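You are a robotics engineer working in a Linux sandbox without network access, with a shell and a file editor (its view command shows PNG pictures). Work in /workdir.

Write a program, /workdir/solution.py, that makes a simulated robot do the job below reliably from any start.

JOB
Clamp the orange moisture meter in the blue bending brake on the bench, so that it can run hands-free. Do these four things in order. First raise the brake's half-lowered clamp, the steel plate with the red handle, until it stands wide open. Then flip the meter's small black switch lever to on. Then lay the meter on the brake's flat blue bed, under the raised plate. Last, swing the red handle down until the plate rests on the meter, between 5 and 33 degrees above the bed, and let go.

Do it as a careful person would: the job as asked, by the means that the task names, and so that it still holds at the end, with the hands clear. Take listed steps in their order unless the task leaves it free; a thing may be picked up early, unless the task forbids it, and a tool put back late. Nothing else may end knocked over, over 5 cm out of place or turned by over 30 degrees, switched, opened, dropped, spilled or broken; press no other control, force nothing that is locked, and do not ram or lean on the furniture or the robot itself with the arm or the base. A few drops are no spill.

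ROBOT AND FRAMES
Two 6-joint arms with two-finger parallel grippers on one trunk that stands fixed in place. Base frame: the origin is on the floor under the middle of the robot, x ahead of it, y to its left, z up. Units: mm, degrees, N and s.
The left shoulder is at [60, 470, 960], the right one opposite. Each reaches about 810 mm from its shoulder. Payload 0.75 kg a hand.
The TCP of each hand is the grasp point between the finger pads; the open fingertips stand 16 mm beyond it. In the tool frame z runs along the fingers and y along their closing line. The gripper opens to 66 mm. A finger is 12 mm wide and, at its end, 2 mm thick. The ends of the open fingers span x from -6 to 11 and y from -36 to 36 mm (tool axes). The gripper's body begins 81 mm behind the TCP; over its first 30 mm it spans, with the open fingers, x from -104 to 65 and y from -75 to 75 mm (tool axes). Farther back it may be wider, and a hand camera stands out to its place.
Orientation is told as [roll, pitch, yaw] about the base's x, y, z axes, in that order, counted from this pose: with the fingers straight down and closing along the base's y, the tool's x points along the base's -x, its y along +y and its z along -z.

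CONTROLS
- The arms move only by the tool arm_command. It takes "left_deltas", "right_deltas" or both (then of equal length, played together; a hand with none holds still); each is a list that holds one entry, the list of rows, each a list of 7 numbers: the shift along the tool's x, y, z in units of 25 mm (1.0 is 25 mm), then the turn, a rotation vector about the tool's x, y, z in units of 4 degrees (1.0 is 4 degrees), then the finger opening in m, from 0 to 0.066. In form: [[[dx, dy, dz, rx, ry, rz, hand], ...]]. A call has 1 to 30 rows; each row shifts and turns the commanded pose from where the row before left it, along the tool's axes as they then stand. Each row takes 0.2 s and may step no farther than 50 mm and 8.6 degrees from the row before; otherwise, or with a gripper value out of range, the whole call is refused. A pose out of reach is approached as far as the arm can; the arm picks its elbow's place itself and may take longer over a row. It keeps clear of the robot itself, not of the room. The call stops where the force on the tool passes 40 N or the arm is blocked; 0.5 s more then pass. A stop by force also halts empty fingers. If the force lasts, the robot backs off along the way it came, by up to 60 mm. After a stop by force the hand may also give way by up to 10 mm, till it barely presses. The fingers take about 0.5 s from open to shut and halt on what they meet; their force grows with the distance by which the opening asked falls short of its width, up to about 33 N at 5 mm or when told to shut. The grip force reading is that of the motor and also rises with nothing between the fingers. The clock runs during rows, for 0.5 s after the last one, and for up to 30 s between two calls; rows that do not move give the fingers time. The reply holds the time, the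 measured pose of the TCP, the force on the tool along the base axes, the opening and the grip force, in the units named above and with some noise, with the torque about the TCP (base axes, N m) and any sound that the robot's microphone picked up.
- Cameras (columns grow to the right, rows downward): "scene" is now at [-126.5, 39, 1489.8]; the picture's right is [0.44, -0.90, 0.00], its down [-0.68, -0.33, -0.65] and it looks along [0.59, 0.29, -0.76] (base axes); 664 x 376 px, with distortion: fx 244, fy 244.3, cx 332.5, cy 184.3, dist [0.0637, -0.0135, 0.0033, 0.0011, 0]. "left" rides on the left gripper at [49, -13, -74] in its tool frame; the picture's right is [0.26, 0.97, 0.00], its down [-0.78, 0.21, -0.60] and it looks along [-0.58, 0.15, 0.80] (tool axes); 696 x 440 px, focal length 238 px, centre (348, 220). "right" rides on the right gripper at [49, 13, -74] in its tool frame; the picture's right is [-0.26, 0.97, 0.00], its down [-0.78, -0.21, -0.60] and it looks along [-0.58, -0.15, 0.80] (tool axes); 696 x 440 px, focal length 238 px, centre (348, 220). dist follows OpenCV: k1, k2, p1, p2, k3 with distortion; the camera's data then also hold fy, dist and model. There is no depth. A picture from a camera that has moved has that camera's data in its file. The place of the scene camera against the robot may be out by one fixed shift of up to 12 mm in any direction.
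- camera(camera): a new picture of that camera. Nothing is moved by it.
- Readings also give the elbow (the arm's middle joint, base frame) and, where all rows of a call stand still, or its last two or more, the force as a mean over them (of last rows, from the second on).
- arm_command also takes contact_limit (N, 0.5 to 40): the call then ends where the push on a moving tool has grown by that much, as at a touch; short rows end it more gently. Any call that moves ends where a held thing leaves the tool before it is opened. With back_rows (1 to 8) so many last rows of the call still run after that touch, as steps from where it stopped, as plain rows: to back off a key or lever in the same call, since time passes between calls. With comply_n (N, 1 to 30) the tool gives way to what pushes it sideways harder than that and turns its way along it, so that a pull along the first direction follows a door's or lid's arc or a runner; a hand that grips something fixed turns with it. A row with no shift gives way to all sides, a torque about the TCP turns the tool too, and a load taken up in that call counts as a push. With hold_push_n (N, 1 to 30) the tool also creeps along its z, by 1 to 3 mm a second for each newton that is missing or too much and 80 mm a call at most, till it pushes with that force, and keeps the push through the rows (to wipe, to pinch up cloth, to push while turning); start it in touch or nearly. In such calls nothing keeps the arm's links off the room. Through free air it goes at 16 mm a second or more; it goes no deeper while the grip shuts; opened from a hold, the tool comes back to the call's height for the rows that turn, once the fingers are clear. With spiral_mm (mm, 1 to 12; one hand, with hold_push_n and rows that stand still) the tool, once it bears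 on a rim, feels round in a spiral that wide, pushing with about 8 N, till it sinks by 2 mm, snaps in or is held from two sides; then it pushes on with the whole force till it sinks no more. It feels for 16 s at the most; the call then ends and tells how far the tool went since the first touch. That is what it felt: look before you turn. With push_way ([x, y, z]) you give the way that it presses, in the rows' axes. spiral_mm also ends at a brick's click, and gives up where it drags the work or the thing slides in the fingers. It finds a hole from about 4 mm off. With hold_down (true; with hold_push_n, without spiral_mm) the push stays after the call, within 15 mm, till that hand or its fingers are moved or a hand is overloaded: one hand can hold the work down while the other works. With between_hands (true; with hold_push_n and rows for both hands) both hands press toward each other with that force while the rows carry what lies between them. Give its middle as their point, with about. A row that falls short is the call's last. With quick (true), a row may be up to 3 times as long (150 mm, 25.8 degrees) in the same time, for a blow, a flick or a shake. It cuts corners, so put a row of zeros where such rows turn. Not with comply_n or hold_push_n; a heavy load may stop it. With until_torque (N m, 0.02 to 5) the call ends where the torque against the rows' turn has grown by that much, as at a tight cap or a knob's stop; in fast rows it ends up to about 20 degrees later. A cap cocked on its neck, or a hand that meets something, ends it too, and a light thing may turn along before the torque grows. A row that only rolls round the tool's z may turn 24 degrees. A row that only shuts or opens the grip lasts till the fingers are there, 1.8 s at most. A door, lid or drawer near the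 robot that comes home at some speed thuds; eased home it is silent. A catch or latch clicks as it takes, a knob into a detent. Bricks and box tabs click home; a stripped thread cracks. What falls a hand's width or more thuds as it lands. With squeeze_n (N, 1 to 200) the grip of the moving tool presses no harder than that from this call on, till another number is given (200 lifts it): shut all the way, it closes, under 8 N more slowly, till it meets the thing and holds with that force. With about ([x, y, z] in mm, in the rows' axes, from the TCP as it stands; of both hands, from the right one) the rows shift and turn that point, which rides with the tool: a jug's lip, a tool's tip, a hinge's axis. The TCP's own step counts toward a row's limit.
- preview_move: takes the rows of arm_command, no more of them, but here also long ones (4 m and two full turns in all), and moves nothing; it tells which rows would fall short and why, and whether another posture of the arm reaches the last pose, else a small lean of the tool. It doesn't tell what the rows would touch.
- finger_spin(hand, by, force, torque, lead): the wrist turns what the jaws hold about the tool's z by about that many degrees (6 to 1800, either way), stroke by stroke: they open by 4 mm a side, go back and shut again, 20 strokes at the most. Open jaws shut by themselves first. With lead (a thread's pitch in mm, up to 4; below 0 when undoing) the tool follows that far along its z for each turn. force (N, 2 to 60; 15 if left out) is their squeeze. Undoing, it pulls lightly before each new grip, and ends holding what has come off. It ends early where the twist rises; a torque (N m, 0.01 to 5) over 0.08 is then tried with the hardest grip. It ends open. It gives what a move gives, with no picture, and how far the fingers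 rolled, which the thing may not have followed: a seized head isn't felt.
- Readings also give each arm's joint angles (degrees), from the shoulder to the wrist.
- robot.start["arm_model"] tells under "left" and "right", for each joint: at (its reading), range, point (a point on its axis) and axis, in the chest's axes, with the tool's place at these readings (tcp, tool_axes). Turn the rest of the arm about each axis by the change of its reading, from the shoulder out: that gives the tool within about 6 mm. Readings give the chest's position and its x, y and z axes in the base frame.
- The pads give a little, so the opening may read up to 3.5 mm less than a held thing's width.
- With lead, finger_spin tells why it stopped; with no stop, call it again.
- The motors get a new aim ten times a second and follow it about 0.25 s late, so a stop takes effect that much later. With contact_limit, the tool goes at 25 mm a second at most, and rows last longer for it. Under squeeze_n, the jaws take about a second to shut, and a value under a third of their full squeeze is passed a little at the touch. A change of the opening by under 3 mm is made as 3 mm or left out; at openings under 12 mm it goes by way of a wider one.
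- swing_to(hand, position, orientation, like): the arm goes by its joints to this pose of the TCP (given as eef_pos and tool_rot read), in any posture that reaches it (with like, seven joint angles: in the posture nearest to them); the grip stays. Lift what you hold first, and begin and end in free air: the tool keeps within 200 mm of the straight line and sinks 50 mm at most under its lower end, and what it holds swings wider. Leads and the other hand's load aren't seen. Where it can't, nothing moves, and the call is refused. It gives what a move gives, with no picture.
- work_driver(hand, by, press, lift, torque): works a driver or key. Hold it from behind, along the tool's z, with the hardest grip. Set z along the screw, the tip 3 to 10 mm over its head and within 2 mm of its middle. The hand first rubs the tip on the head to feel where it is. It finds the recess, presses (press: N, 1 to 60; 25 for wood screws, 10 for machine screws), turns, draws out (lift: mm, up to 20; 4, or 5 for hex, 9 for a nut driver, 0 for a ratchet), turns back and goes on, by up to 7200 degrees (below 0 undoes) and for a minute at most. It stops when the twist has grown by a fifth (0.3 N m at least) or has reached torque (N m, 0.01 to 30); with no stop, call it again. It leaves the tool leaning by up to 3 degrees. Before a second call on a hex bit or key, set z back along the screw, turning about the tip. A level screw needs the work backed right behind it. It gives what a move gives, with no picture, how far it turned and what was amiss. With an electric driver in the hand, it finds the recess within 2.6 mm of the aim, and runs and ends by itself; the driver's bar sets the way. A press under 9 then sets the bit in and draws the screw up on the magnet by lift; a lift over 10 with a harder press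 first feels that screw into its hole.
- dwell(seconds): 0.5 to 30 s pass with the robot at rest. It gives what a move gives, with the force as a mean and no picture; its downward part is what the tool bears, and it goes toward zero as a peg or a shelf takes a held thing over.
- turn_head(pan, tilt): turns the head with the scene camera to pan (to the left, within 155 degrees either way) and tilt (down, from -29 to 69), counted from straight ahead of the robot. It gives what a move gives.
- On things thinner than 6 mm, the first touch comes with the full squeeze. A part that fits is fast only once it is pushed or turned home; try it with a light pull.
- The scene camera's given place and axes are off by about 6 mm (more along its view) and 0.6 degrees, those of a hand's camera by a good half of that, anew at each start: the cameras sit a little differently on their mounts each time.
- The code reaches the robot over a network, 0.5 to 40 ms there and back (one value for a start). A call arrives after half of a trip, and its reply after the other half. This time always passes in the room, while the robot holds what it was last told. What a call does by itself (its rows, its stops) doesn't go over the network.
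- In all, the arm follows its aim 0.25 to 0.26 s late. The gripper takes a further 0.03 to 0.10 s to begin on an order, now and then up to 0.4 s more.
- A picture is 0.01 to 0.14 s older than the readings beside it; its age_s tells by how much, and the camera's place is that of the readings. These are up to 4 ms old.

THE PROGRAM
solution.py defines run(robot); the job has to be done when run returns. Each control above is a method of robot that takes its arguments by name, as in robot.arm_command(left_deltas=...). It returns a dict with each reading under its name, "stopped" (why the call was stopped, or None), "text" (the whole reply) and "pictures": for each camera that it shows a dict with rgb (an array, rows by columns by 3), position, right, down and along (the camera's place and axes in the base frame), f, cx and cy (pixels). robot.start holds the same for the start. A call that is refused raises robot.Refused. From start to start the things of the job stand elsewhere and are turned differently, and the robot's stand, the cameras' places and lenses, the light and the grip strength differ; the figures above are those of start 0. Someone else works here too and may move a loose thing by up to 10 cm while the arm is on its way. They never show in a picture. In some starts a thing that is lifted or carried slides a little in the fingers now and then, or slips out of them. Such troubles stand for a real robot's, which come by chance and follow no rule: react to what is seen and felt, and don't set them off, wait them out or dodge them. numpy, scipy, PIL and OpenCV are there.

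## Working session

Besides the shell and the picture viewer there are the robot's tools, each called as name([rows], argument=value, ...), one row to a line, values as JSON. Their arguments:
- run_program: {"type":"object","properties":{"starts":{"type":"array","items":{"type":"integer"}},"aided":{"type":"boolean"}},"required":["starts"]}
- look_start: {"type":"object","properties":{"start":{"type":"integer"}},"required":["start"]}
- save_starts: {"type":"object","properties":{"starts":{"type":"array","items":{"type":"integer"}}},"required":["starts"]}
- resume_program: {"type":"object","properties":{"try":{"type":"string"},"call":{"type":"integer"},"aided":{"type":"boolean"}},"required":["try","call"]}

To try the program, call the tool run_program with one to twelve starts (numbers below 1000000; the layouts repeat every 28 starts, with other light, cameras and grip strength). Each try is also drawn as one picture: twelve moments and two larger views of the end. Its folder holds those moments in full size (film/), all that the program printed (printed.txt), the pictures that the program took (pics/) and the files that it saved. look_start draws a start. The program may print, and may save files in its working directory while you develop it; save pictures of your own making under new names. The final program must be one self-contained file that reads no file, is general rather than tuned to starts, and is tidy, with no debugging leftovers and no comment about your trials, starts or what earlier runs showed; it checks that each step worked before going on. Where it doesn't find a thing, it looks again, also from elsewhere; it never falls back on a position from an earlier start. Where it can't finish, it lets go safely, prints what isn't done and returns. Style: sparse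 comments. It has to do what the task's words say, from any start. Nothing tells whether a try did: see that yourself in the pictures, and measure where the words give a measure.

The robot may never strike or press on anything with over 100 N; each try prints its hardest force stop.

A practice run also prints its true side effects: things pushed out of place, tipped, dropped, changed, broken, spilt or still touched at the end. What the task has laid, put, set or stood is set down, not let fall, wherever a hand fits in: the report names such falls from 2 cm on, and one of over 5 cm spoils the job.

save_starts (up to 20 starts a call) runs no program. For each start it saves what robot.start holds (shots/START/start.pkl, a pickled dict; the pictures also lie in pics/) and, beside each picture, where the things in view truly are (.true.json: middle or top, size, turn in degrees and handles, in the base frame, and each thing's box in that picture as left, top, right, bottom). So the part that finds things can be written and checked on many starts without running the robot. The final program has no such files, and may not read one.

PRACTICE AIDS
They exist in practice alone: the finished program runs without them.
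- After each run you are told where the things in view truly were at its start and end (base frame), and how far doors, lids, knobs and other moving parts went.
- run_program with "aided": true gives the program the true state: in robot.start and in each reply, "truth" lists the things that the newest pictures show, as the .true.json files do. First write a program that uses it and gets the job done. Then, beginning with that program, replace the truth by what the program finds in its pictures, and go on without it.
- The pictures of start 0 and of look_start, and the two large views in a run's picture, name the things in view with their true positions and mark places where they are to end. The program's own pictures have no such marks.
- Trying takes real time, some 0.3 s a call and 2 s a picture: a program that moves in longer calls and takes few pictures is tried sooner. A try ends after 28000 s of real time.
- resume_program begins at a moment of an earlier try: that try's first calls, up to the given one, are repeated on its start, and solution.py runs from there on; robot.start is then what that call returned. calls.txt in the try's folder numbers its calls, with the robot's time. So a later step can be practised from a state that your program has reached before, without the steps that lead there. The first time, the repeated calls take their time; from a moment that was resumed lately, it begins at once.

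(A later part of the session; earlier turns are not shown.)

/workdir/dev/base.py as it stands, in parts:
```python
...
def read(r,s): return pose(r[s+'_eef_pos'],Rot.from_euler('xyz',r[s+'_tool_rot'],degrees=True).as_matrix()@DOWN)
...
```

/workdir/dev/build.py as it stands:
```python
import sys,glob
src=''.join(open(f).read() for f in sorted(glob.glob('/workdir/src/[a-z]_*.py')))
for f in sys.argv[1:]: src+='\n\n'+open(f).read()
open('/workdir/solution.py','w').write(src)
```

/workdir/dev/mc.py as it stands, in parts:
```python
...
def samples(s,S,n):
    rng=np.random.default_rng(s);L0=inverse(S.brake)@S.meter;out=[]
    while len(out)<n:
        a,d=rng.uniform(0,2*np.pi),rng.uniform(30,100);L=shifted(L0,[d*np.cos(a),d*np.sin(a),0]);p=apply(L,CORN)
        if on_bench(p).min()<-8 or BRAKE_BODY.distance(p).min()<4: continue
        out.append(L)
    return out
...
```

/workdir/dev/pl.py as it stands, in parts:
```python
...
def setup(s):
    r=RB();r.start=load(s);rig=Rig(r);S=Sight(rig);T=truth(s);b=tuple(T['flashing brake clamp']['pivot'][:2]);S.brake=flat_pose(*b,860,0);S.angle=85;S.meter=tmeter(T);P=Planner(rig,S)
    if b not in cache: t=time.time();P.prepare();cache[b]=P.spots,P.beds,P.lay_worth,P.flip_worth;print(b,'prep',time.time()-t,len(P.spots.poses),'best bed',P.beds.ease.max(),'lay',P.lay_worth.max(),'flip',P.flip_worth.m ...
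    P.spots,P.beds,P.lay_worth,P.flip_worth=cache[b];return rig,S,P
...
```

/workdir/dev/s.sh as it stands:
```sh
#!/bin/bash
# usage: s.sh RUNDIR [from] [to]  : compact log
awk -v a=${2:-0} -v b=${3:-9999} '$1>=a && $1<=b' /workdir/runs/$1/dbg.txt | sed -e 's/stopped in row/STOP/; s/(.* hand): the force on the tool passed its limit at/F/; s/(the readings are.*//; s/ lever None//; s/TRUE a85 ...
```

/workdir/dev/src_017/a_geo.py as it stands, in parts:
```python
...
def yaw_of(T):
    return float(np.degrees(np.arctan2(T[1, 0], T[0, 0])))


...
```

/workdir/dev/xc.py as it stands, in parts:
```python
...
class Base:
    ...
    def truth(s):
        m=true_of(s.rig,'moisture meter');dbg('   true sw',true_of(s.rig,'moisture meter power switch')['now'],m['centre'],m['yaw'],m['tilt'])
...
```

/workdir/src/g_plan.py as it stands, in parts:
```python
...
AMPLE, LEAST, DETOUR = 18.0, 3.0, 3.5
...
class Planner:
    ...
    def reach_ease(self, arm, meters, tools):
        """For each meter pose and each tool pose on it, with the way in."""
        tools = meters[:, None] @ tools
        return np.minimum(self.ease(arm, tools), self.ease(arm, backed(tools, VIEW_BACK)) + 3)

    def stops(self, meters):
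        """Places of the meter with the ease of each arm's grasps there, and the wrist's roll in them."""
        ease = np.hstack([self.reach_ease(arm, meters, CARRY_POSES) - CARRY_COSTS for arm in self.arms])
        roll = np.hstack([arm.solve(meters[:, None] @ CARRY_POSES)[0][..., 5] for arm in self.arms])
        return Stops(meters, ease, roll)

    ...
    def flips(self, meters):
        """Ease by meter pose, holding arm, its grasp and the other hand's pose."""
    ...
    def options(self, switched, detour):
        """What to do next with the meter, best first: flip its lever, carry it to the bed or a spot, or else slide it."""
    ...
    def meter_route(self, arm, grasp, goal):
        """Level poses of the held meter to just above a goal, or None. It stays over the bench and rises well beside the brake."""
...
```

resume_program(try="018_start100", call=31, aided=true)

```text
start 100: the program ran to its end; ended at 388 s after 167 calls; force stops 0; side effects: none; picture: runs/020_start100/film.png
truly, at the start (base frame, mm): flashing brake clamp middle [570.0, 170.0, 1035.0], turned to 35.0 degrees (shut 0.0, open 85.0); moisture meter power switch middle [383.0, 32.0, 904.0], turned to -0.0 degrees (shut 0.0, open 50.0); moisture meter middle [423.0, 24.0, 874.0], turned -102.0 degrees; flashing brake bed top [570.0, 105.0, 960.0], turned 0.0 degrees; emergency light cord middle [565.0, 413.0, 1117.0]; anchors tilt bin middle [487.0, 267.0, 1321.0], turned to -0.0 degrees (shut 0.0, open 42.0); duct fan wheel middle [577.0, 620.0, 960.0], turned to -0.0 degrees (shut 0.0, open 360.0); barb tees tilt bin middle [612.0, 267.0, 1321.0], turned to -0.0 degrees (shut 0.0, open 42.0)
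truly, at the end (base frame, mm): flashing brake clamp middle [570.0, 156.0, 1012.0], turned to 16.7 degrees (shut 0.0, open 85.0); moisture meter power switch middle [493.0, 76.0, 1004.0], turned to 50.0 degrees (shut 0.0, open 50.0); moisture meter middle [516.0, 93.0, 974.0], turned -55.0 degrees; flashing brake bed top [570.0, 105.0, 960.0], turned 0.0 degrees; anchors tilt bin middle [487.0, 267.0, 1321.0], turned to -0.0 degrees (shut 0.0, open 42.0)
truly, parts that move: flashing brake clamp turns from 0 (shut) to 85 (open) degrees: 35 at the start, 16.7 to 85 on the way, 16.7 at the end; moisture meter power switch turns from 0 (shut) to 50 (open) degrees: -0 at the start, -0 to 50 on the way, 50 at the end; anchors tilt bin turns from 0 (shut) to 42 (open) degrees: -0 at the start, -0 to -0 on the way, -0 at the end; duct fan wheel turns from 0 (shut) to 360 (open) degrees: -0 at the start, -0 to -0 on the way, -0 at the end; barb tees tilt bin turns from 0 (shut) to 42 (open) degrees: -0 at the start, -0 to -0 on the way, -0 at the end; flashing brake apron lever turns from 0 (shut) to 92 (open) degrees: -0 at the start, -0 to -0 on the way, -0 at the end; flashing strip leg turns from 0 (shut) to 110 (open) degrees: 0 at the start, 0 to 0 on the way, 0 at the end; plugs drawer slides from 0 (shut) to 340 (open) mm: 0 at the start, 0 to 0 on the way, 0 at the end
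Done: the meter is on, and the plate rests on it at 17 degrees.
```

```bash
cd /workdir; dev/s.sh 020_start100 0 40; dev/s.sh 020_start100 | grep -E '==|!!|STOP|heard'
```

```text
2 SURVEY True be 59/0.77 br 229/0.78 cl 99/0.80 me 22/0.75 di 11/0.79 a85.1 (-82.3,-238.4,0.0|-102.2) TRUE (-83.4,-237.6,0.0|-102.0) tilt0 sw-25
2 == find_meter
3 SURVEY True be 59/0.77 br 229/0.78 cl 99/0.80 me 22/0.74 di 11/0.80 a85.1 (-82.3,-238.4,0.0|-102.3) TRUE (-83.4,-237.6,0.0|-102.0) tilt0 sw-25
3 == slide right g7 t-17 c-1 (-127.3,-253.4,0.0|-102.3)
4 r n 30 t 95.6 at [509. -79.9 986.2] F [-13 -8 -1] o 66.0 
5 r n 3 t 96.7 at [519.3 -65.4 954.7] F [-26 -16 -3] o 66.0 
6 LOOK r [17.9 -2.1 -0.4 -0.2 -1.1 1.4] be 114/0.89 br 217/0.73 me 111/0.63 di 59/0.85 a85.1 (-78.9,-238.1,0.0|-101.9) tcp [53.3 45.5 94.9] t-17 off TRUE (-83.4,-237.6,0.0|-102.0) tilt0 sw-25
7 r n 7 t 99.0 at [514.4 -33.4 917.4] F [-1 -1 3] o 66.0 
8 LOOK r [-5. -1. 0.2 0.2 0.1 0. ] be 101/0.93 br 189/0.71 me 117/0.62 di 71/0.86 a85.1 (-83.9,-238.6,0.0|-101.9) tcp [25.1 16.2 58.2] t-17 TRUE (-83.4,-237.6,0.0|-102.0) tilt0 sw-25
9 r n 5 t 101.2 at [508.8 -34.1 917.3] F [-2 -1 3] o 0.0 
10 r n 5 t 102.7 at [503.4 -21.2 902.7] F [-21 -17 1] o 0.0 
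11 r n 3 t 103.8 at [505. -16.7 901.6] F [15 8 14] o 0.0 
12 r n 30 t 110.4 at [464.3 -31.7 901.6] F [20 13 3] o 0.0 
13 r n 1 t 111.3 at [463.9 -31.5 901.6] F [-1 -2 -2] o 0.0 
14 r n 3 t 112.4 at [462.9 -30.1 906.6] F [ 6 6 -6] o 0.0 
15 r n 6 t 114.2 at [470.9 -63.2 949.6] F [20 14 -2] o 0.0 
16 r n 5 t 117.0 at [470.1 -64. 948.8] F [-9 -6 -3] o 65.5 
17 LOOK r [-0.9 -0.1 -0.6 0.1 -0. 0.1] be 96/0.89 br 176/0.75 me 104/0.52 di 59/0.84 a85.1 (-122.2,-247.5,0.0|-102.6) tcp [45.6 19.3 88.8] t-16 off TRUE (-121.3,-246.5,0.0|-103.0) tilt0 sw-25
17 == carry left g-36 t30 c+1 (-200.0,-225.0,0.0|-135.0)
17 == take left g-36 t30 c+1
18 r n 27 t 123.2 at [ 209.1 -407.1 1148.8] F [8 2 9] o 65.5 
19 l n 30 t 129.8 at [ 235.8 140.2 1056.6] F [-7 14 -6] o 65.8 
20 l n 14 t 133.2 at [388.1 0.9 943.1] F [-9 18 -2] o 65.8 
21 LOOK l [17.6 9.8 -4.2 2. 1.6 3.3] be 94/0.82 br 191/0.42 me 116/0.75 di 71/0.89 a85.1 (-123.2,-248.7,0.0|-102.6) tcp [-14.9 -58.4 79.4] t28 off TRUE (-121.3,-246.5,0.0|-103.0) tilt0 sw-25
22 l n 4 t 134.8 at [402.4 -4.4 921.8] F [ 1 -2 6] o 65.8 
23 l n 3 t 135.9 at [411.1 -5.7 906. ] F [-8 14 1] o 65.8 
24 LOOK l [ 5.3 0.6 1.5 0.6 1. -0.4] be 91/0.84 br 96/0.59 me 131/0.81 di 55/0.91 a85.1 (-120.6,-248.5,0.0|-103.2) tcp [ -0.6 -47.1 48.1] t29 off TRUE (-121.3,-246.5,0.0|-103.0) tilt0 sw-25
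25 l n 6 t 137.9 at [427.7 -7.1 878.6] F [0 1 4] o 65.8 
26 l n 5 t 139.6 at [428.9 -6.8 877.7] F [-3 5 2] o 55.5 
27 LOOK l held [-0. 0.8 -0.2 -0.5 -0.6 0.3] be 46/0.79 br 49/0.60 me 103/0.67 di 56/0.76 a85.1 (-119.8,-246.3,0.4|-103.9) tcp [ 0. -34.5 18.1] t30 off TRUE (-119.3,-245.4,0.0|-104.0) tilt0 sw-25
28 l n 21 t 144.6 at [388.1 16.4 889.6] F [ 9 -19 -6] o 55.5 
29 LOOK l held [ 1. -1.2 -0.7 0.7 0.3 -0.3] be 72/0.84 br 67/0.61 me 103/0.67 di 59/0.76 a85.1 (-164.4,-233.8,9.0|-120.9) tcp [ -0. -35. 17.9] t33 off TRUE (-163.6,-232.7,2.0|-121.0) tilt5 sw-25
30 l n 14 t 148.1 at [360.2 31.6 898.9] F [ 7 -18 -5] o 55.5 
31 LOOK l held [-1. -0.6 -0.3 0. 0.4 -0.6] be 72/0.81 br 93/0.58 me 105/0.69 di 59/0.74 a85.1 (-199.8,-225.5,19.6|-135.7) tcp [ -0.2 -34.9 17.8] t33 off TRUE (-198.5,-225.3,14.0|-136.0) tilt3 sw-25
31 == set_down (-200.0,-225.0,0.0|-135.0)
32 l n 4 t 149.7 at [360.7 34.1 884.2] F [ 2 -5 4] o 55.5 
33 l n 2 t 150.6 at [359.2 32.7 883.1] F [ 3 -3 6] o 55.5 
34 LOOK l held [ 0.2 0.6 -0.5 -0.4 -0.2 0.2] be 79/0.83 br 76/0.54 me 105/0.68 di 59/0.81 a85.1 (-198.9,-223.1,4.1|-135.0) tcp [ -0.2 -34.8 18.1] t32 off TRUE (-198.6,-222.4,-1.0|-135.0) tilt3 sw-25
35 l n 3 t 151.9 at [358.9 31.4 878. ] F [-6 13 5] o 55.5 
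36 LOOK l held [ 0.5 1.3 1.2 -0. -0. 0.1] be 79/0.84 br 72/0.52 me 105/0.66 di 56/0.82 a85.1 (-198.5,-223.8,1.9|-134.6) tcp [ -0.3 -34.3 18.5] t29 off TRUE (-198.6,-224.4,0.0|-135.0) tilt0 sw-25
36 == let_go
37 l n 1 t 152.9 at [359.2 32.3 879.3] F [-4 10 -1] o 55.5 
38 l n 5 t 154.6 at [358.8 31.9 879.9] F [-5 10 -1] o 66.0 
39 l n 6 t 156.4 at [349.2 39.8 908.6] F [ 10 -15 -4] o 66.0 
40 l n 7 t 158.3 at [332.3 59.4 945.2] F [ 8 -14 -2] o 66.0 
2 == find_meter
3 == slide right g7 t-17 c-1 (-127.3,-253.4,0.0|-102.3)
17 == carry left g-36 t30 c+1 (-200.0,-225.0,0.0|-135.0)
17 == take left g-36 t30 c+1
31 == set_down (-200.0,-225.0,0.0|-135.0)
36 == let_go
41 == flip right g36 t-40 c-1 g-11 t30 c+1
41 == take right g36 t-40 c-1
63 == stroke left g-11 t30 c+1 4
72 l n 1 t 207.8 at [358. 34.8 920.1] F [-9 15 -1] o 0.0 heard=click
78 == let_go
83 == carry left g-10 t30 c+1 (-170.0,-225.0,0.0|-90.0)
83 == take left g-10 t30 c+1
98 == set_down (-170.0,-225.0,0.0|-90.0)
102 == let_go
107 == carry right g-10 t55 c+1 (-50.0,-146.0,100.0|-50.0)
107 == carry right g-22 t50 c+1 (-60.0,-146.0,100.0|-55.0)
107 == take right g-22 t50 c+1
134 == set_down (-60.0,-146.0,100.0|-55.0)
140 == let_go
145 == lower_clamp
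145 == swing 16.0
```

```bash
cd /workdir/dev; cat > mc4.py <<'E'
exec(open('mc.py').read().split("def work")[0])
def chain2(S,P,sw):
    out=[];stops=[]
    for step in range(9):
        stops.append((S.meter,sw))
        for o in P.options(sw,DETOUR*max(1,step-1.5)):
            if o[0]=='flip': out.append('F%.0f'%P.flips(S.meter[None]).max());sw=True;break
            if o[0]=='slide': out.append('S');S.meter=o[3];break
            if P.meter_route(o[1],o[2],o[3]) is None: out.append('x');continue
            out.append('c%.0f'%min(P.reach_ease(o[1],m[None],o[2][None])[0,0] for m in(S.meter,o[3])));S.meter=o[3];break
        else: out.append('STUCK');break
        if S.meter[2,3]>900: break
    else: out.append('LOOP')
    return out,stops
def work(ss):
    res=[]
    for s in ss:
        rig,S,P=setup(s);_,stops=chain2(S,P,False)
        for k,(M,sw) in enumerate(stops):
            S.meter=M
            for L in samples(s*10+k+SEED,S,N):
                S.meter=S.brake@L;t=time.time();out,_=chain2(S,P,sw);res.append((s,tuple(S.brake[:2,3]),L[0,3],L[1,3],yaw_of(L),sw,out,time.time()-t))
    return res
if __name__=='__main__':
    N=int(sys.argv[1]);SEED=int(sys.argv[2]);groups={}
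    for s in range(28): groups.setdefault(tuple(truth(s)['flashing brake clamp']['pivot'][:2]),[]).append(s)
    with mp.Pool(2) as p: res=sum(p.map(work,list(groups.values()),1),[])
    pickle.dump(res,open('mc4.pkl','wb'));print(len(res),'slides',sum('S' in r[6] for r in res),collections.Counter(len([a for a in r[6] if a!='x']) for r in res))
    for r in res:
        if {'STUCK','LOOP'}&set(r[6]) or len(r[6])>6: print(r[0],'%d,%d'%r[1],'(%.0f,%.0f|%.0f)'%r[2:5],r[5],*r[6],'%.0fs'%r[7])
    e=[min([int(a[1:]) for a in r[6][:1] if a[0] in'cF'] or [99]) for r in res];print(np.histogram(e,[0,4,6,8,10,14,20,100])[0])
E
time OMP_NUM_THREADS=1 timeout 570 python3 mc4.py 5 0 2>&1 | tail -60
```

```text
(570.0, 185.0) prep 1.195194959640503 146 best bed 14.083720011720505 lay 14.083720011720505 flip 16.992282713614077
(620.0, 235.0) prep 1.0968174934387207 146 best bed 8.100351573606627 lay 8.100351573606627 flip 11.006876106094321
(570.0, 285.0) prep 1.51414155960083 146 best bed 15.317155639273555 lay 15.317155639273555 flip 15.759428579374257
(620.0, 185.0) prep 1.1557352542877197 146 best bed 11.49231348824356 lay 11.49231348824356 flip 13.537621917904309
(570.0, 235.0) prep 1.128920078277588 146 best bed 11.136048484201583 lay 11.129749727230447 flip 14.117534847493214
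460 slides 73 Counter({3: 167, 2: 111, 4: 101, 1: 65, 5: 15, 6: 1})
6 570,235 (-147,-219|-135) False S F18 c17 x x x x x x c18 c15 4s
6 570,235 (-133,-196|-105) True S x x x x c18 c15 3s
[  1   1  10   8  68 297  75]
real	2m9.321s
user	3m55.571s
sys	0m1.198s
```

```bash
cd /workdir; python3 dev/build.py dev/log.py
```

```text
(no output)
```

run_program(starts=[108,109,110,111,112,113,114,115,116,117,118,119], aided=true)

```text
start 108: the program ran to its end; ended at 293 s after 164 calls; force stops 0; side effects: none; picture: runs/021_start108/film.png
truly, at the start (base frame, mm): flashing brake clamp middle [620.0, 170.0, 1035.0], turned to 35.0 degrees (shut 0.0, open 85.0); moisture meter power switch middle [437.0, 25.0, 904.0], turned to -0.0 degrees (shut 0.0, open 50.0); moisture meter middle [476.0, 36.0, 874.0], turned -75.0 degrees; flashing brake bed top [620.0, 105.0, 960.0], turned 0.0 degrees; emergency light cord middle [615.0, 413.0, 1117.0]; anchors tilt bin middle [538.0, 267.0, 1321.0], turned to -0.0 degrees (shut 0.0, open 42.0); duct fan wheel middle [627.0, 620.0, 960.0], turned to -0.0 degrees (shut 0.0, open 360.0); barb tees tilt bin middle [663.0, 267.0, 1321.0], turned to -0.0 degrees (shut 0.0, open 42.0)
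truly, at the end (base frame, mm): flashing brake clamp middle [620.0, 157.0, 1014.0], turned to 18.6 degrees (shut 0.0, open 85.0); moisture meter power switch middle [550.0, 69.0, 1004.0], turned to 49.9 degrees (shut 0.0, open 50.0); moisture meter middle [564.0, 93.0, 974.0], turned -30.0 degrees; anchors tilt bin middle [538.0, 267.0, 1321.0], turned to -0.0 degrees (shut 0.0, open 42.0)
truly, parts that move: flashing brake clamp turns from 0 (shut) to 85 (open) degrees: 35 at the start, 18.6 to 85 on the way, 18.6 at the end; moisture meter power switch turns from 0 (shut) to 50 (open) degrees: -0 at the start, -0 to 49.9 on the way, 49.9 at the end; anchors tilt bin turns from 0 (shut) to 42 (open) degrees: -0 at the start, -0 to -0 on the way, -0 at the end; duct fan wheel turns from 0 (shut) to 360 (open) degrees: -0 at the start, -0 to -0 on the way, -0 at the end; barb tees tilt bin turns from 0 (shut) to 42 (open) degrees: -0 at the start, -0 to -0 on the way, -0 at the end; flashing brake apron lever turns from 0 (shut) to 92 (open) degrees: -0 at the start, -0 to -0 on the way, -0 at the end; clamps tilt bin turns from 0 (shut) to 42 (open) degrees: -0 at the start, -0 to -0 on the way, -0 at the end; flashing strip leg turns from 0 (shut) to 110 (open) degrees: 0 at the start, 0 to 0 on the way, 0 at the end
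Done: the meter is on, and the plate rests on it at 18 degrees.

start 109: the program ran to its end; ended at 315 s after 170 calls; force stops 0; side effects: none; picture: runs/021_start109/film.png
truly, at the start (base frame, mm): flashing brake clamp middle [570.0, 120.0, 1035.0], turned to 35.0 degrees (shut 0.0, open 85.0); moisture meter power switch middle [359.0, -69.0, 904.0], turned to -0.0 degrees (shut 0.0, open 50.0); moisture meter middle [392.0, -46.0, 874.0], turned -56.0 degrees; flashing brake bed top [570.0, 55.0, 960.0], turned 0.0 degrees; emergency light cord middle [565.0, 363.0, 1117.0]; duct fan wheel middle [577.0, 570.0, 960.0], turned to -0.0 degrees (shut 0.0, open 360.0); anchors tilt bin middle [488.0, 217.0, 1321.0], turned to -0.0 degrees (shut 0.0, open 42.0); duct fan power switch middle [580.0, 686.0, 907.0], turned to -0.0 degrees (shut 0.0, open 50.0); barb tees tilt bin middle [612.0, 217.0, 1321.0], turned to -0.0 degrees (shut 0.0, open 42.0)
truly, at the end (base frame, mm): flashing brake clamp middle [570.0, 106.0, 1011.0], turned to 16.4 degrees (shut 0.0, open 85.0); moisture meter power switch middle [502.0, 29.0, 1004.0], turned to 49.9 degrees (shut 0.0, open 50.0); moisture meter middle [526.0, 43.0, 974.0], turned -60.0 degrees; flashing brake bed top [570.0, 55.0, 960.0], turned 0.0 degrees; anchors tilt bin middle [488.0, 217.0, 1321.0], turned to -0.0 degrees (shut 0.0, open 42.0)
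truly, parts that move: flashing brake clamp turns from 0 (shut) to 85 (open) degrees: 35 at the start, 16.4 to 85 on the way, 16.4 at the end; moisture meter power switch turns from 0 (shut) to 50 (open) degrees: -0 at the start, -0 to 49.9 on the way, 49.9 at the end; duct fan wheel turns from 0 (shut) to 360 (open) degrees: -0 at the start, -0 to -0 on the way, -0 at the end; anchors tilt bin turns from 0 (shut) to 42 (open) degrees: -0 at the start, -0 to -0 on the way, -0 at the end; duct fan power switch turns from 0 (shut) to 50 (open) degrees: -0 at the start, -0 to -0 on the way, -0 at the end; barb tees tilt bin turns from 0 (shut) to 42 (open) degrees: -0 at the start, -0 to -0 on the way, -0 at the end; flashing brake apron lever turns from 0 (shut) to 92 (open) degrees: -0 at the start, -0 to -0 on the way, -0 at the end; clamps tilt bin turns from 0 (shut) to 42 (open) degrees: -0 at the start, -0 to -0 on the way, -0 at the end
Done: the meter is on, and the plate rests on it at 16 degrees.

start 110: the program ran to its end; ended at 205 s after 112 calls; force stops 0; side effects: none; picture: runs/021_start110/film.png
truly, at the start (base frame, mm): flashing brake clamp middle [570.0, 120.0, 1035.0], turned to 35.0 degrees (shut 0.0, open 85.0); moisture meter power switch middle [349.0, 29.0, 904.0], turned to -0.0 degrees (shut 0.0, open 50.0); moisture meter middle [351.0, 69.0, 874.0], turned -3.0 degrees; flashing brake bed top [570.0, 55.0, 960.0], turned 0.0 degrees; emergency light cord middle [565.0, 363.0, 1117.0]; duct fan wheel middle [577.0, 570.0, 960.0], turned to -0.0 degrees (shut 0.0, open 360.0); anchors tilt bin middle [488.0, 217.0, 1321.0], turned to -0.0 degrees (shut 0.0, open 42.0); duct fan power switch middle [580.0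, 686.0, 907.0], turned to -0.0 degrees (shut 0.0, open 50.0); barb tees tilt bin middle [612.0, 217.0, 1321.0], turned to -0.0 degrees (shut 0.0, open 42.0)
truly, at the end (base frame, mm): flashing brake clamp middle [570.0, 108.0, 1015.0], turned to 19.2 degrees (shut 0.0, open 85.0); moisture meter power switch middle [512.0, 20.0, 1004.0], turned to 49.8 degrees (shut 0.0, open 50.0); moisture meter middle [524.0, 45.0, 974.0], turned -25.0 degrees; flashing brake bed top [570.0, 55.0, 960.0], turned 0.0 degrees; anchors tilt bin middle [488.0, 217.0, 1321.0], turned to -0.0 degrees (shut 0.0, open 42.0)
truly, parts that move: flashing brake clamp turns from 0 (shut) to 85 (open) degrees: 35 at the start, 19.2 to 85 on the way, 19.2 at the end; moisture meter power switch turns from 0 (shut) to 50 (open) degrees: -0 at the start, -0 to 49.8 on the way, 49.8 at the end; duct fan wheel turns from 0 (shut) to 360 (open) degrees: -0 at the start, -0 to -0 on the way, -0 at the end; anchors tilt bin turns from 0 (shut) to 42 (open) degrees: -0 at the start, -0 to -0 on the way, -0 at the end; duct fan power switch turns from 0 (shut) to 50 (open) degrees: -0 at the start, -0 to -0 on the way, -0 at the end; barb tees tilt bin turns from 0 (shut) to 42 (open) degrees: -0 at the start, -0 to -0 on the way, -0 at the end; flashing brake apron lever turns from 0 (shut) to 92 (open) degrees: -0 at the start, -0 to -0 on the way, -0 at the end; clamps tilt bin turns from 0 (shut) to 42 (open) degrees: -0 at the start, -0 to -0 on the way, -0 at the end
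Done: the meter is on, and the plate rests on it at 19 degrees.

start 111: the program ran to its end; ended at 463 s after 233 calls; force stops 1, the hardest at 40 N; side effects: none; picture: runs/021_start111/film.png
truly, at the start (base frame, mm): flashing brake clamp middle [570.0, 120.0, 1035.0], turned to 35.0 degrees (shut 0.0, open 85.0); moisture meter power switch middle [378.0, 1.0, 904.0], turned to -0.0 degrees (shut 0.0, open 50.0); moisture meter middle [416.0, -13.0, 874.0], turned -110.0 degrees; flashing brake bed top [570.0, 55.0, 960.0], turned 0.0 degrees; emergency light cord middle [565.0, 363.0, 1117.0]; duct fan wheel middle [577.0, 570.0, 960.0], turned to -0.0 degrees (shut 0.0, open 360.0); anchors tilt bin middle [488.0, 217.0, 1321.0], turned to -0.0 degrees (shut 0.0, open 42.0); duct fan power switch middle [580.0, 686.0, 907.0], turned to -0.0 degrees (shut 0.0, open 50.0); barb tees tilt bin middle [612.0, 217.0, 1321.0], turned to -0.0 degrees (shut 0.0, open 42.0)
truly, at the end (base frame, mm): flashing brake clamp middle [570.0, 184.0, 1066.0], turned to 85.0 degrees (shut 0.0, open 85.0); moisture meter power switch middle [410.0, -23.0, 904.0], turned to 50.0 degrees (shut 0.0, open 50.0); moisture meter middle [435.0, -37.0, 874.0], turned -119.0 degrees; flashing brake bed top [570.0, 55.0, 960.0], turned 0.0 degrees; anchors tilt bin middle [488.0, 217.0, 1321.0], turned to -0.0 degrees (shut 0.0, open 42.0)
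truly, parts that move: flashing brake clamp turns from 0 (shut) to 85 (open) degrees: 35 at the start, 34.6 to 85 on the way, 85 at the end; moisture meter power switch turns from 0 (shut) to 50 (open) degrees: -0 at the start, -0 to 50 on the way, 50 at the end; duct fan wheel turns from 0 (shut) to 360 (open) degrees: -0 at the start, -0 to -0 on the way, -0 at the end; anchors tilt bin turns from 0 (shut) to 42 (open) degrees: -0 at the start, -0 to -0 on the way, -0 at the end; duct fan power switch turns from 0 (shut) to 50 (open) degrees: -0 at the start, -0 to -0 on the way, -0 at the end; barb tees tilt bin turns from 0 (shut) to 42 (open) degrees: -0 at the start, -0 to -0 on the way, -0 at the end; flashing brake apron lever turns from 0 (shut) to 92 (open) degrees: -0 at the start, -0 to -0 on the way, -0 at the end; clamps tilt bin turns from 0 (shut) to 42 (open) degrees: -0 at the start, -0 to -0 on the way, -0 at the end
Trying again: the meter isn't where it was.
Trying again: the meter doesn't lie where it was drawn.
Trying again: the meter doesn't lie where it was drawn.
Trying again: the meter doesn't lie where it was drawn.
Trying again: the meter doesn't lie where it was drawn.
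Trying again: the meter doesn't lie where it was drawn.
Stopped because the meter doesn't lie where it was drawn. Not done: laying the meter on the bed, lowering the plate onto the meter.

start 112: the program ran to its end; ended at 252 s after 143 calls; force stops 0; side effects: none; picture: runs/021_start112/film.png
truly, at the start (base frame, mm): flashing brake clamp middle [570.0, 170.0, 1035.0], turned to 35.0 degrees (shut 0.0, open 85.0); moisture meter power switch middle [394.0, -25.0, 904.0], turned to -0.0 degrees (shut 0.0, open 50.0); moisture meter middle [431.0, -8.0, 874.0], turned -66.0 degrees; flashing brake bed top [570.0, 105.0, 960.0], turned 0.0 degrees; emergency light cord middle [565.0, 413.0, 1117.0]; anchors tilt bin middle [487.0, 267.0, 1321.0], turned to -0.0 degrees (shut 0.0, open 42.0); duct fan wheel middle [577.0, 620.0, 960.0], turned to -0.0 degrees (shut 0.0, open 360.0); barb tees tilt bin middle [612.0, 267.0, 1321.0], turned to -0.0 degrees (shut 0.0, open 42.0)
truly, at the end (base frame, mm): flashing brake clamp middle [570.0, 158.0, 1015.0], turned to 19.2 degrees (shut 0.0, open 85.0); moisture meter power switch middle [511.0, 69.0, 1004.0], turned to 50.0 degrees (shut 0.0, open 50.0); moisture meter middle [523.0, 95.0, 974.0], turned -25.0 degrees; flashing brake bed top [570.0, 105.0, 960.0], turned 0.0 degrees; anchors tilt bin middle [487.0, 267.0, 1321.0], turned to -0.0 degrees (shut 0.0, open 42.0)
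truly, parts that move: flashing brake clamp turns from 0 (shut) to 85 (open) degrees: 35 at the start, 19.2 to 85 on the way, 19.2 at the end; moisture meter power switch turns from 0 (shut) to 50 (open) degrees: -0 at the start, -0 to 50 on the way, 50 at the end; anchors tilt bin turns from 0 (shut) to 42 (open) degrees: -0 at the start, -0 to -0 on the way, -0 at the end; duct fan wheel turns from 0 (shut) to 360 (open) degrees: -0 at the start, -0 to -0 on the way, -0 at the end; barb tees tilt bin turns from 0 (shut) to 42 (open) degrees: -0 at the start, -0 to -0 on the way, -0 at the end; flashing brake apron lever turns from 0 (shut) to 92 (open) degrees: -0 at the start, -0 to -0 on the way, -0 at the end; clamps tilt bin turns from 0 (shut) to 42 (open) degrees: -0 at the start, -0 to -0 on the way, -0 at the end; flashing strip leg turns from 0 (shut) to 110 (open) degrees: 0 at the start, 0 to 0 on the way, 0 at the end
Done: the meter is on, and the plate rests on it at 19 degrees.

start 113: the program ran to its end; ended at 247 s after 138 calls; force stops 0; side effects: none; picture: runs/021_start113/film.png
truly, at the start (base frame, mm): flashing brake clamp middle [570.0, 120.0, 1035.0], turned to 35.0 degrees (shut 0.0, open 85.0); moisture meter power switch middle [376.0, -76.0, 904.0], turned to -0.0 degrees (shut 0.0, open 50.0); moisture meter middle [397.0, -40.0, 874.0], turned -31.0 degrees; flashing brake bed top [570.0, 55.0, 960.0], turned 0.0 degrees; emergency light cord middle [565.0, 363.0, 1117.0]; anchors tilt bin middle [488.0, 217.0, 1321.0], turned to -0.0 degrees (shut 0.0, open 42.0); duct fan wheel middle [577.0, 570.0, 960.0], turned to -0.0 degrees (shut 0.0, open 360.0); barb tees tilt bin middle [612.0, 217.0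, 1321.0], turned to -0.0 degrees (shut 0.0, open 42.0); duct fan power switch middle [580.0, 686.0, 907.0], turned to -0.0 degrees (shut 0.0, open 50.0)
truly, at the end (base frame, mm): flashing brake clamp middle [570.0, 107.0, 1014.0], turned to 18.7 degrees (shut 0.0, open 85.0); moisture meter power switch middle [511.0, 18.0, 1004.0], turned to 49.9 degrees (shut 0.0, open 50.0); moisture meter middle [523.0, 43.0, 974.0], turned -25.0 degrees; flashing brake bed top [570.0, 55.0, 960.0], turned 0.0 degrees; anchors tilt bin middle [488.0, 217.0, 1321.0], turned to -0.0 degrees (shut 0.0, open 42.0)
truly, parts that move: flashing brake clamp turns from 0 (shut) to 85 (open) degrees: 35 at the start, 18.7 to 85 on the way, 18.7 at the end; moisture meter power switch turns from 0 (shut) to 50 (open) degrees: -0 at the start, -0 to 49.9 on the way, 49.9 at the end; anchors tilt bin turns from 0 (shut) to 42 (open) degrees: -0 at the start, -0 to -0 on the way, -0 at the end; duct fan wheel turns from 0 (shut) to 360 (open) degrees: -0 at the start, -0 to -0 on the way, -0 at the end; barb tees tilt bin turns from 0 (shut) to 42 (open) degrees: -0 at the start, -0 to -0 on the way, -0 at the end; duct fan power switch turns from 0 (shut) to 50 (open) degrees: -0 at the start, -0 to -0 on the way, -0 at the end; flashing brake apron lever turns from 0 (shut) to 92 (open) degrees: -0 at the start, -0 to -0 on the way, -0 at the end; clamps tilt bin turns from 0 (shut) to 42 (open) degrees: -0 at the start, -0 to -0 on the way, -0 at the end
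Done: the meter is on, and the plate rests on it at 19 degrees.

start 114: the program ran to its end; ended at 307 s after 174 calls; force stops 1, the hardest at 40 N; side effects: none; picture: runs/021_start114/film.png
truly, at the start (base frame, mm): flashing brake clamp middle [570.0, 170.0, 1035.0], turned to 35.0 degrees (shut 0.0, open 85.0); moisture meter power switch middle [408.0, 36.0, 904.0], turned to -0.0 degrees (shut 0.0, open 50.0); moisture meter middle [394.0, -2.0, 874.0], turned 160.0 degrees; flashing brake bed top [570.0, 105.0, 960.0], turned 0.0 degrees; emergency light cord middle [565.0, 413.0, 1117.0]; anchors tilt bin middle [487.0, 267.0, 1321.0], turned to -0.0 degrees (shut 0.0, open 42.0); duct fan wheel middle [577.0, 620.0, 960.0], turned to -0.0 degrees (shut 0.0, open 360.0); barb tees tilt bin middle [612.0, 267.0, 1321.0], turned to -0.0 degrees (shut 0.0, open 42.0)
truly, at the end (base frame, mm): flashing brake clamp middle [570.0, 158.0, 1015.0], turned to 19.3 degrees (shut 0.0, open 85.0); moisture meter power switch middle [524.0, 70.0, 1004.0], turned to 50.0 degrees (shut 0.0, open 50.0); moisture meter middle [537.0, 95.0, 974.0], turned -26.0 degrees; flashing brake bed top [570.0, 105.0, 960.0], turned 0.0 degrees; anchors tilt bin middle [487.0, 267.0, 1321.0], turned to -0.0 degrees (shut 0.0, open 42.0)
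truly, parts that move: flashing brake clamp turns from 0 (shut) to 85 (open) degrees: 35 at the start, 19.3 to 85 on the way, 19.3 at the end; moisture meter power switch turns from 0 (shut) to 50 (open) degrees: -0 at the start, -0 to 50 on the way, 50 at the end; anchors tilt bin turns from 0 (shut) to 42 (open) degrees: -0 at the start, -0 to -0 on the way, -0 at the end; duct fan wheel turns from 0 (shut) to 360 (open) degrees: -0 at the start, -0 to -0 on the way, -0 at the end; barb tees tilt bin turns from 0 (shut) to 42 (open) degrees: -0 at the start, -0 to -0 on the way, -0 at the end; flashing brake apron lever turns from 0 (shut) to 92 (open) degrees: -0 at the start, -0 to -0 on the way, -0 at the end; clamps tilt bin turns from 0 (shut) to 42 (open) degrees: -0 at the start, -0 to -0 on the way, -0 at the end; flashing strip leg turns from 0 (shut) to 110 (open) degrees: 0 at the start, 0 to 0 on the way, 0 at the end
Done: the meter is on, and the plate rests on it at 18 degrees.

start 115: the program ran to its end; ended at 261 s after 143 calls; force stops 1, the hardest at 40 N; side effects: none; picture: runs/021_start115/film.png
truly, at the start (base frame, mm): flashing brake clamp middle [570.0, 170.0, 1035.0], turned to 35.0 degrees (shut 0.0, open 85.0); moisture meter power switch middle [340.0, 3.0, 904.0], turned to -0.0 degrees (shut 0.0, open 50.0); moisture meter middle [380.0, 2.0, 874.0], turned -91.0 degrees; flashing brake bed top [570.0, 105.0, 960.0], turned 0.0 degrees; emergency light cord middle [565.0, 413.0, 1117.0]; anchors tilt bin middle [487.0, 267.0, 1321.0], turned to -0.0 degrees (shut 0.0, open 42.0); duct fan wheel middle [577.0, 620.0, 960.0], turned to -0.0 degrees (shut 0.0, open 360.0); barb tees tilt bin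 middle [612.0, 267.0, 1321.0], turned to -0.0 degrees (shut 0.0, open 42.0)
truly, at the end (base frame, mm): flashing brake clamp middle [570.0, 157.0, 1014.0], turned to 18.8 degrees (shut 0.0, open 85.0); moisture meter power switch middle [502.0, 68.0, 1004.0], turned to 50.0 degrees (shut 0.0, open 50.0); moisture meter middle [514.0, 94.0, 974.0], turned -24.0 degrees; flashing brake bed top [570.0, 105.0, 960.0], turned 0.0 degrees; anchors tilt bin middle [487.0, 267.0, 1321.0], turned to -0.0 degrees (shut 0.0, open 42.0)
truly, parts that move: flashing brake clamp turns from 0 (shut) to 85 (open) degrees: 35 at the start, 18.8 to 85 on the way, 18.8 at the end; moisture meter power switch turns from 0 (shut) to 50 (open) degrees: -0 at the start, -0 to 50 on the way, 50 at the end; anchors tilt bin turns from 0 (shut) to 42 (open) degrees: -0 at the start, -0 to -0 on the way, -0 at the end; duct fan wheel turns from 0 (shut) to 360 (open) degrees: -0 at the start, -0 to -0 on the way, -0 at the end; barb tees tilt bin turns from 0 (shut) to 42 (open) degrees: -0 at the start, -0 to -0 on the way, -0 at the end; flashing brake apron lever turns from 0 (shut) to 92 (open) degrees: -0 at the start, -0 to -0 on the way, -0 at the end; clamps tilt bin turns from 0 (shut) to 42 (open) degrees: -0 at the start, -0 to -0 on the way, -0 at the end; flashing strip leg turns from 0 (shut) to 110 (open) degrees: 0 at the start, 0 to 0 on the way, 0 at the end
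Done: the meter is on, and the plate rests on it at 19 degrees.

start 116: the program ran to its end; ended at 329 s after 185 calls; force stops 0; side effects: none; picture: runs/021_start116/film.png
truly, at the start (base frame, mm): flashing brake clamp middle [570.0, 170.0, 1035.0], turned to 35.0 degrees (shut 0.0, open 85.0); moisture meter power switch middle [359.0, -39.0, 904.0], turned to -0.0 degrees (shut 0.0, open 50.0); moisture meter middle [390.0, -13.0, 874.0], turned -49.0 degrees; flashing brake bed top [570.0, 105.0, 960.0], turned 0.0 degrees; emergency light cord middle [565.0, 413.0, 1117.0]; anchors tilt bin middle [487.0, 267.0, 1321.0], turned to -0.0 degrees (shut 0.0, open 42.0); duct fan wheel middle [577.0, 620.0, 960.0], turned to -0.0 degrees (shut 0.0, open 360.0); barb tees tilt bin middle [612.0, 267.0, 1321.0], turned to -0.0 degrees (shut 0.0, open 42.0)
truly, at the end (base frame, mm): flashing brake clamp middle [570.0, 157.0, 1014.0], turned to 18.8 degrees (shut 0.0, open 85.0); moisture meter power switch middle [509.0, 69.0, 1004.0], turned to 49.9 degrees (shut 0.0, open 50.0); moisture meter middle [523.0, 94.0, 974.0], turned -29.0 degrees; flashing brake bed top [570.0, 105.0, 960.0], turned 0.0 degrees; anchors tilt bin middle [487.0, 267.0, 1321.0], turned to -0.0 degrees (shut 0.0, open 42.0)
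truly, parts that move: flashing brake clamp turns from 0 (shut) to 85 (open) degrees: 35 at the start, 18.8 to 85 on the way, 18.8 at the end; moisture meter power switch turns from 0 (shut) to 50 (open) degrees: -0 at the start, -0 to 49.9 on the way, 49.9 at the end; anchors tilt bin turns from 0 (shut) to 42 (open) degrees: -0 at the start, -0 to -0 on the way, -0 at the end; duct fan wheel turns from 0 (shut) to 360 (open) degrees: -0 at the start, -0 to -0 on the way, -0 at the end; barb tees tilt bin turns from 0 (shut) to 42 (open) degrees: -0 at the start, -0 to -0 on the way, -0 at the end; flashing brake apron lever turns from 0 (shut) to 92 (open) degrees: -0 at the start, -0 to -0 on the way, -0 at the end; clamps tilt bin turns from 0 (shut) to 42 (open) degrees: -0 at the start, -0 to -0 on the way, -0 at the end; flashing strip leg turns from 0 (shut) to 110 (open) degrees: 0 at the start, 0 to 0 on the way, 0 at the end
Trying again: the meter isn't where it was.
Done: the meter is on, and the plate rests on it at 18 degrees.

start 117: the program ran to its end; ended at 280 s after 166 calls; force stops 0; side effects: none; picture: runs/021_start117/film.png
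truly, at the start (base frame, mm): flashing brake clamp middle [570.0, 170.0, 1035.0], turned to 35.0 degrees (shut 0.0, open 85.0); moisture meter power switch middle [469.0, 45.0, 904.0], turned to -0.0 degrees (shut 0.0, open 50.0); moisture meter middle [468.0, 5.0, 874.0], turned 178.0 degrees; flashing brake bed top [570.0, 105.0, 960.0], turned 0.0 degrees; emergency light cord middle [565.0, 413.0, 1117.0]; anchors tilt bin middle [487.0, 267.0, 1321.0], turned to -0.0 degrees (shut 0.0, open 42.0); duct fan wheel middle [577.0, 620.0, 960.0], turned to -0.0 degrees (shut 0.0, open 360.0); barb tees tilt bin middle [612.0, 267.0, 1321.0], turned to -0.0 degrees (shut 0.0, open 42.0)
truly, at the end (base frame, mm): flashing brake clamp middle [570.0, 157.0, 1013.0], turned to 17.8 degrees (shut 0.0, open 85.0); moisture meter power switch middle [492.0, 87.0, 1004.0], turned to 49.9 degrees (shut 0.0, open 50.0); moisture meter middle [517.0, 101.0, 974.0], turned -61.0 degrees; flashing brake bed top [570.0, 105.0, 960.0], turned 0.0 degrees; anchors tilt bin middle [487.0, 267.0, 1321.0], turned to -0.0 degrees (shut 0.0, open 42.0)
truly, parts that move: flashing brake clamp turns from 0 (shut) to 85 (open) degrees: 35 at the start, 17.8 to 85 on the way, 17.8 at the end; moisture meter power switch turns from 0 (shut) to 50 (open) degrees: -0 at the start, -0 to 49.9 on the way, 49.9 at the end; anchors tilt bin turns from 0 (shut) to 42 (open) degrees: -0 at the start, -0 to -0 on the way, -0 at the end; duct fan wheel turns from 0 (shut) to 360 (open) degrees: -0 at the start, -0 to -0 on the way, -0 at the end; barb tees tilt bin turns from 0 (shut) to 42 (open) degrees: -0 at the start, -0 to -0 on the way, -0 at the end; flashing brake apron lever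 turns from 0 (shut) to 92 (open) degrees: -0 at the start, -0 to -0 on the way, -0 at the end; clamps tilt bin turns from 0 (shut) to 42 (open) degrees: -0 at the start, -0 to -0 on the way, -0 at the end; flashing strip leg turns from 0 (shut) to 110 (open) degrees: 0 at the start, 0 to 0 on the way, 0 at the end
Done: the meter is on, and the plate rests on it at 18 degrees.

start 118: the program ran to its end; ended at 324 s after 187 calls; force stops 0; side effects: none; picture: runs/021_start118/film.png
truly, at the start (base frame, mm): flashing brake clamp middle [570.0, 170.0, 1035.0], turned to 35.0 degrees (shut 0.0, open 85.0); moisture meter power switch middle [382.0, 40.0, 904.0], turned to -0.0 degrees (shut 0.0, open 50.0); moisture meter middle [421.0, 29.0, 874.0], turned -105.0 degrees; flashing brake bed top [570.0, 105.0, 960.0], turned 0.0 degrees; emergency light cord middle [565.0, 413.0, 1117.0]; anchors tilt bin middle [487.0, 267.0, 1321.0], turned to -0.0 degrees (shut 0.0, open 42.0); duct fan wheel middle [577.0, 620.0, 960.0], turned to -0.0 degrees (shut 0.0, open 360.0); barb tees tilt bin middle [612.0, 267.0, 1321.0], turned to -0.0 degrees (shut 0.0, open 42.0)
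truly, at the end (base frame, mm): flashing brake clamp middle [570.0, 157.0, 1013.0], turned to 18.1 degrees (shut 0.0, open 85.0); moisture meter power switch middle [491.0, 88.0, 1004.0], turned to 50.0 degrees (shut 0.0, open 50.0); moisture meter middle [515.0, 102.0, 974.0], turned -60.0 degrees; flashing brake bed top [570.0, 105.0, 960.0], turned 0.0 degrees; anchors tilt bin middle [487.0, 267.0, 1321.0], turned to -0.0 degrees (shut 0.0, open 42.0)
truly, parts that move: flashing brake clamp turns from 0 (shut) to 85 (open) degrees: 35 at the start, 18.1 to 85 on the way, 18.1 at the end; moisture meter power switch turns from 0 (shut) to 50 (open) degrees: -0 at the start, -0 to 50 on the way, 50 at the end; anchors tilt bin turns from 0 (shut) to 42 (open) degrees: -0 at the start, -0 to -0 on the way, -0 at the end; duct fan wheel turns from 0 (shut) to 360 (open) degrees: -0 at the start, -0 to -0 on the way, -0 at the end; barb tees tilt bin turns from 0 (shut) to 42 (open) degrees: -0 at the start, -0 to -0 on the way, -0 at the end; flashing brake apron lever turns from 0 (shut) to 92 (open) degrees: -0 at the start, -0 to -0 on the way, -0 at the end; clamps tilt bin turns from 0 (shut) to 42 (open) degrees: -0 at the start, -0 to -0 on the way, -0 at the end; flashing strip leg turns from 0 (shut) to 110 (open) degrees: 0 at the start, 0 to 0 on the way, 0 at the end
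Done: the meter is on, and the plate rests on it at 18 degrees.

start 119: the program ran to its end; ended at 250 s after 137 calls; force stops 0; side effects: none; picture: runs/021_start119/film.png
truly, at the start (base frame, mm): flashing brake clamp middle [620.0, 170.0, 1035.0], turned to 35.0 degrees (shut 0.0, open 85.0); moisture meter power switch middle [383.0, -28.0, 904.0], turned to -0.0 degrees (shut 0.0, open 50.0); moisture meter middle [422.0, -16.0, 874.0], turned -74.0 degrees; flashing brake bed top [620.0, 105.0, 960.0], turned 0.0 degrees; emergency light cord middle [615.0, 413.0, 1117.0]; anchors tilt bin middle [538.0, 267.0, 1321.0], turned to -0.0 degrees (shut 0.0, open 42.0); duct fan wheel middle [627.0, 620.0, 960.0], turned to -0.0 degrees (shut 0.0, open 360.0); barb tees tilt bin middle [663.0, 267.0, 1321.0], turned to -0.0 degrees (shut 0.0, open 42.0)
truly, at the end (base frame, mm): flashing brake clamp middle [620.0, 157.0, 1015.0], turned to 18.9 degrees (shut 0.0, open 85.0); moisture meter power switch middle [548.0, 72.0, 1004.0], turned to 50.0 degrees (shut 0.0, open 50.0); moisture meter middle [564.0, 95.0, 974.0], turned -36.0 degrees; flashing brake bed top [620.0, 105.0, 960.0], turned 0.0 degrees; anchors tilt bin middle [538.0, 267.0, 1321.0], turned to -0.0 degrees (shut 0.0, open 42.0)
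truly, parts that move: flashing brake clamp turns from 0 (shut) to 85 (open) degrees: 35 at the start, 18.9 to 85 on the way, 18.9 at the end; moisture meter power switch turns from 0 (shut) to 50 (open) degrees: -0 at the start, -0 to 50 on the way, 50 at the end; anchors tilt bin turns from 0 (shut) to 42 (open) degrees: -0 at the start, -0 to -0 on the way, -0 at the end; duct fan wheel turns from 0 (shut) to 360 (open) degrees: -0 at the start, -0 to -0 on the way, -0 at the end; barb tees tilt bin turns from 0 (shut) to 42 (open) degrees: -0 at the start, -0 to -0 on the way, -0 at the end; flashing brake apron lever turns from 0 (shut) to 92 (open) degrees: -0 at the start, -0 to -0 on the way, -0 at the end; clamps tilt bin turns from 0 (shut) to 42 (open) degrees: -0 at the start, -0 to -0 on the way, -0 at the end; flashing strip leg turns from 0 (shut) to 110 (open) degrees: 0 at the start, 0 to 0 on the way, 0 at the end
Done: the meter is on, and the plate rests on it at 19 degrees.
```

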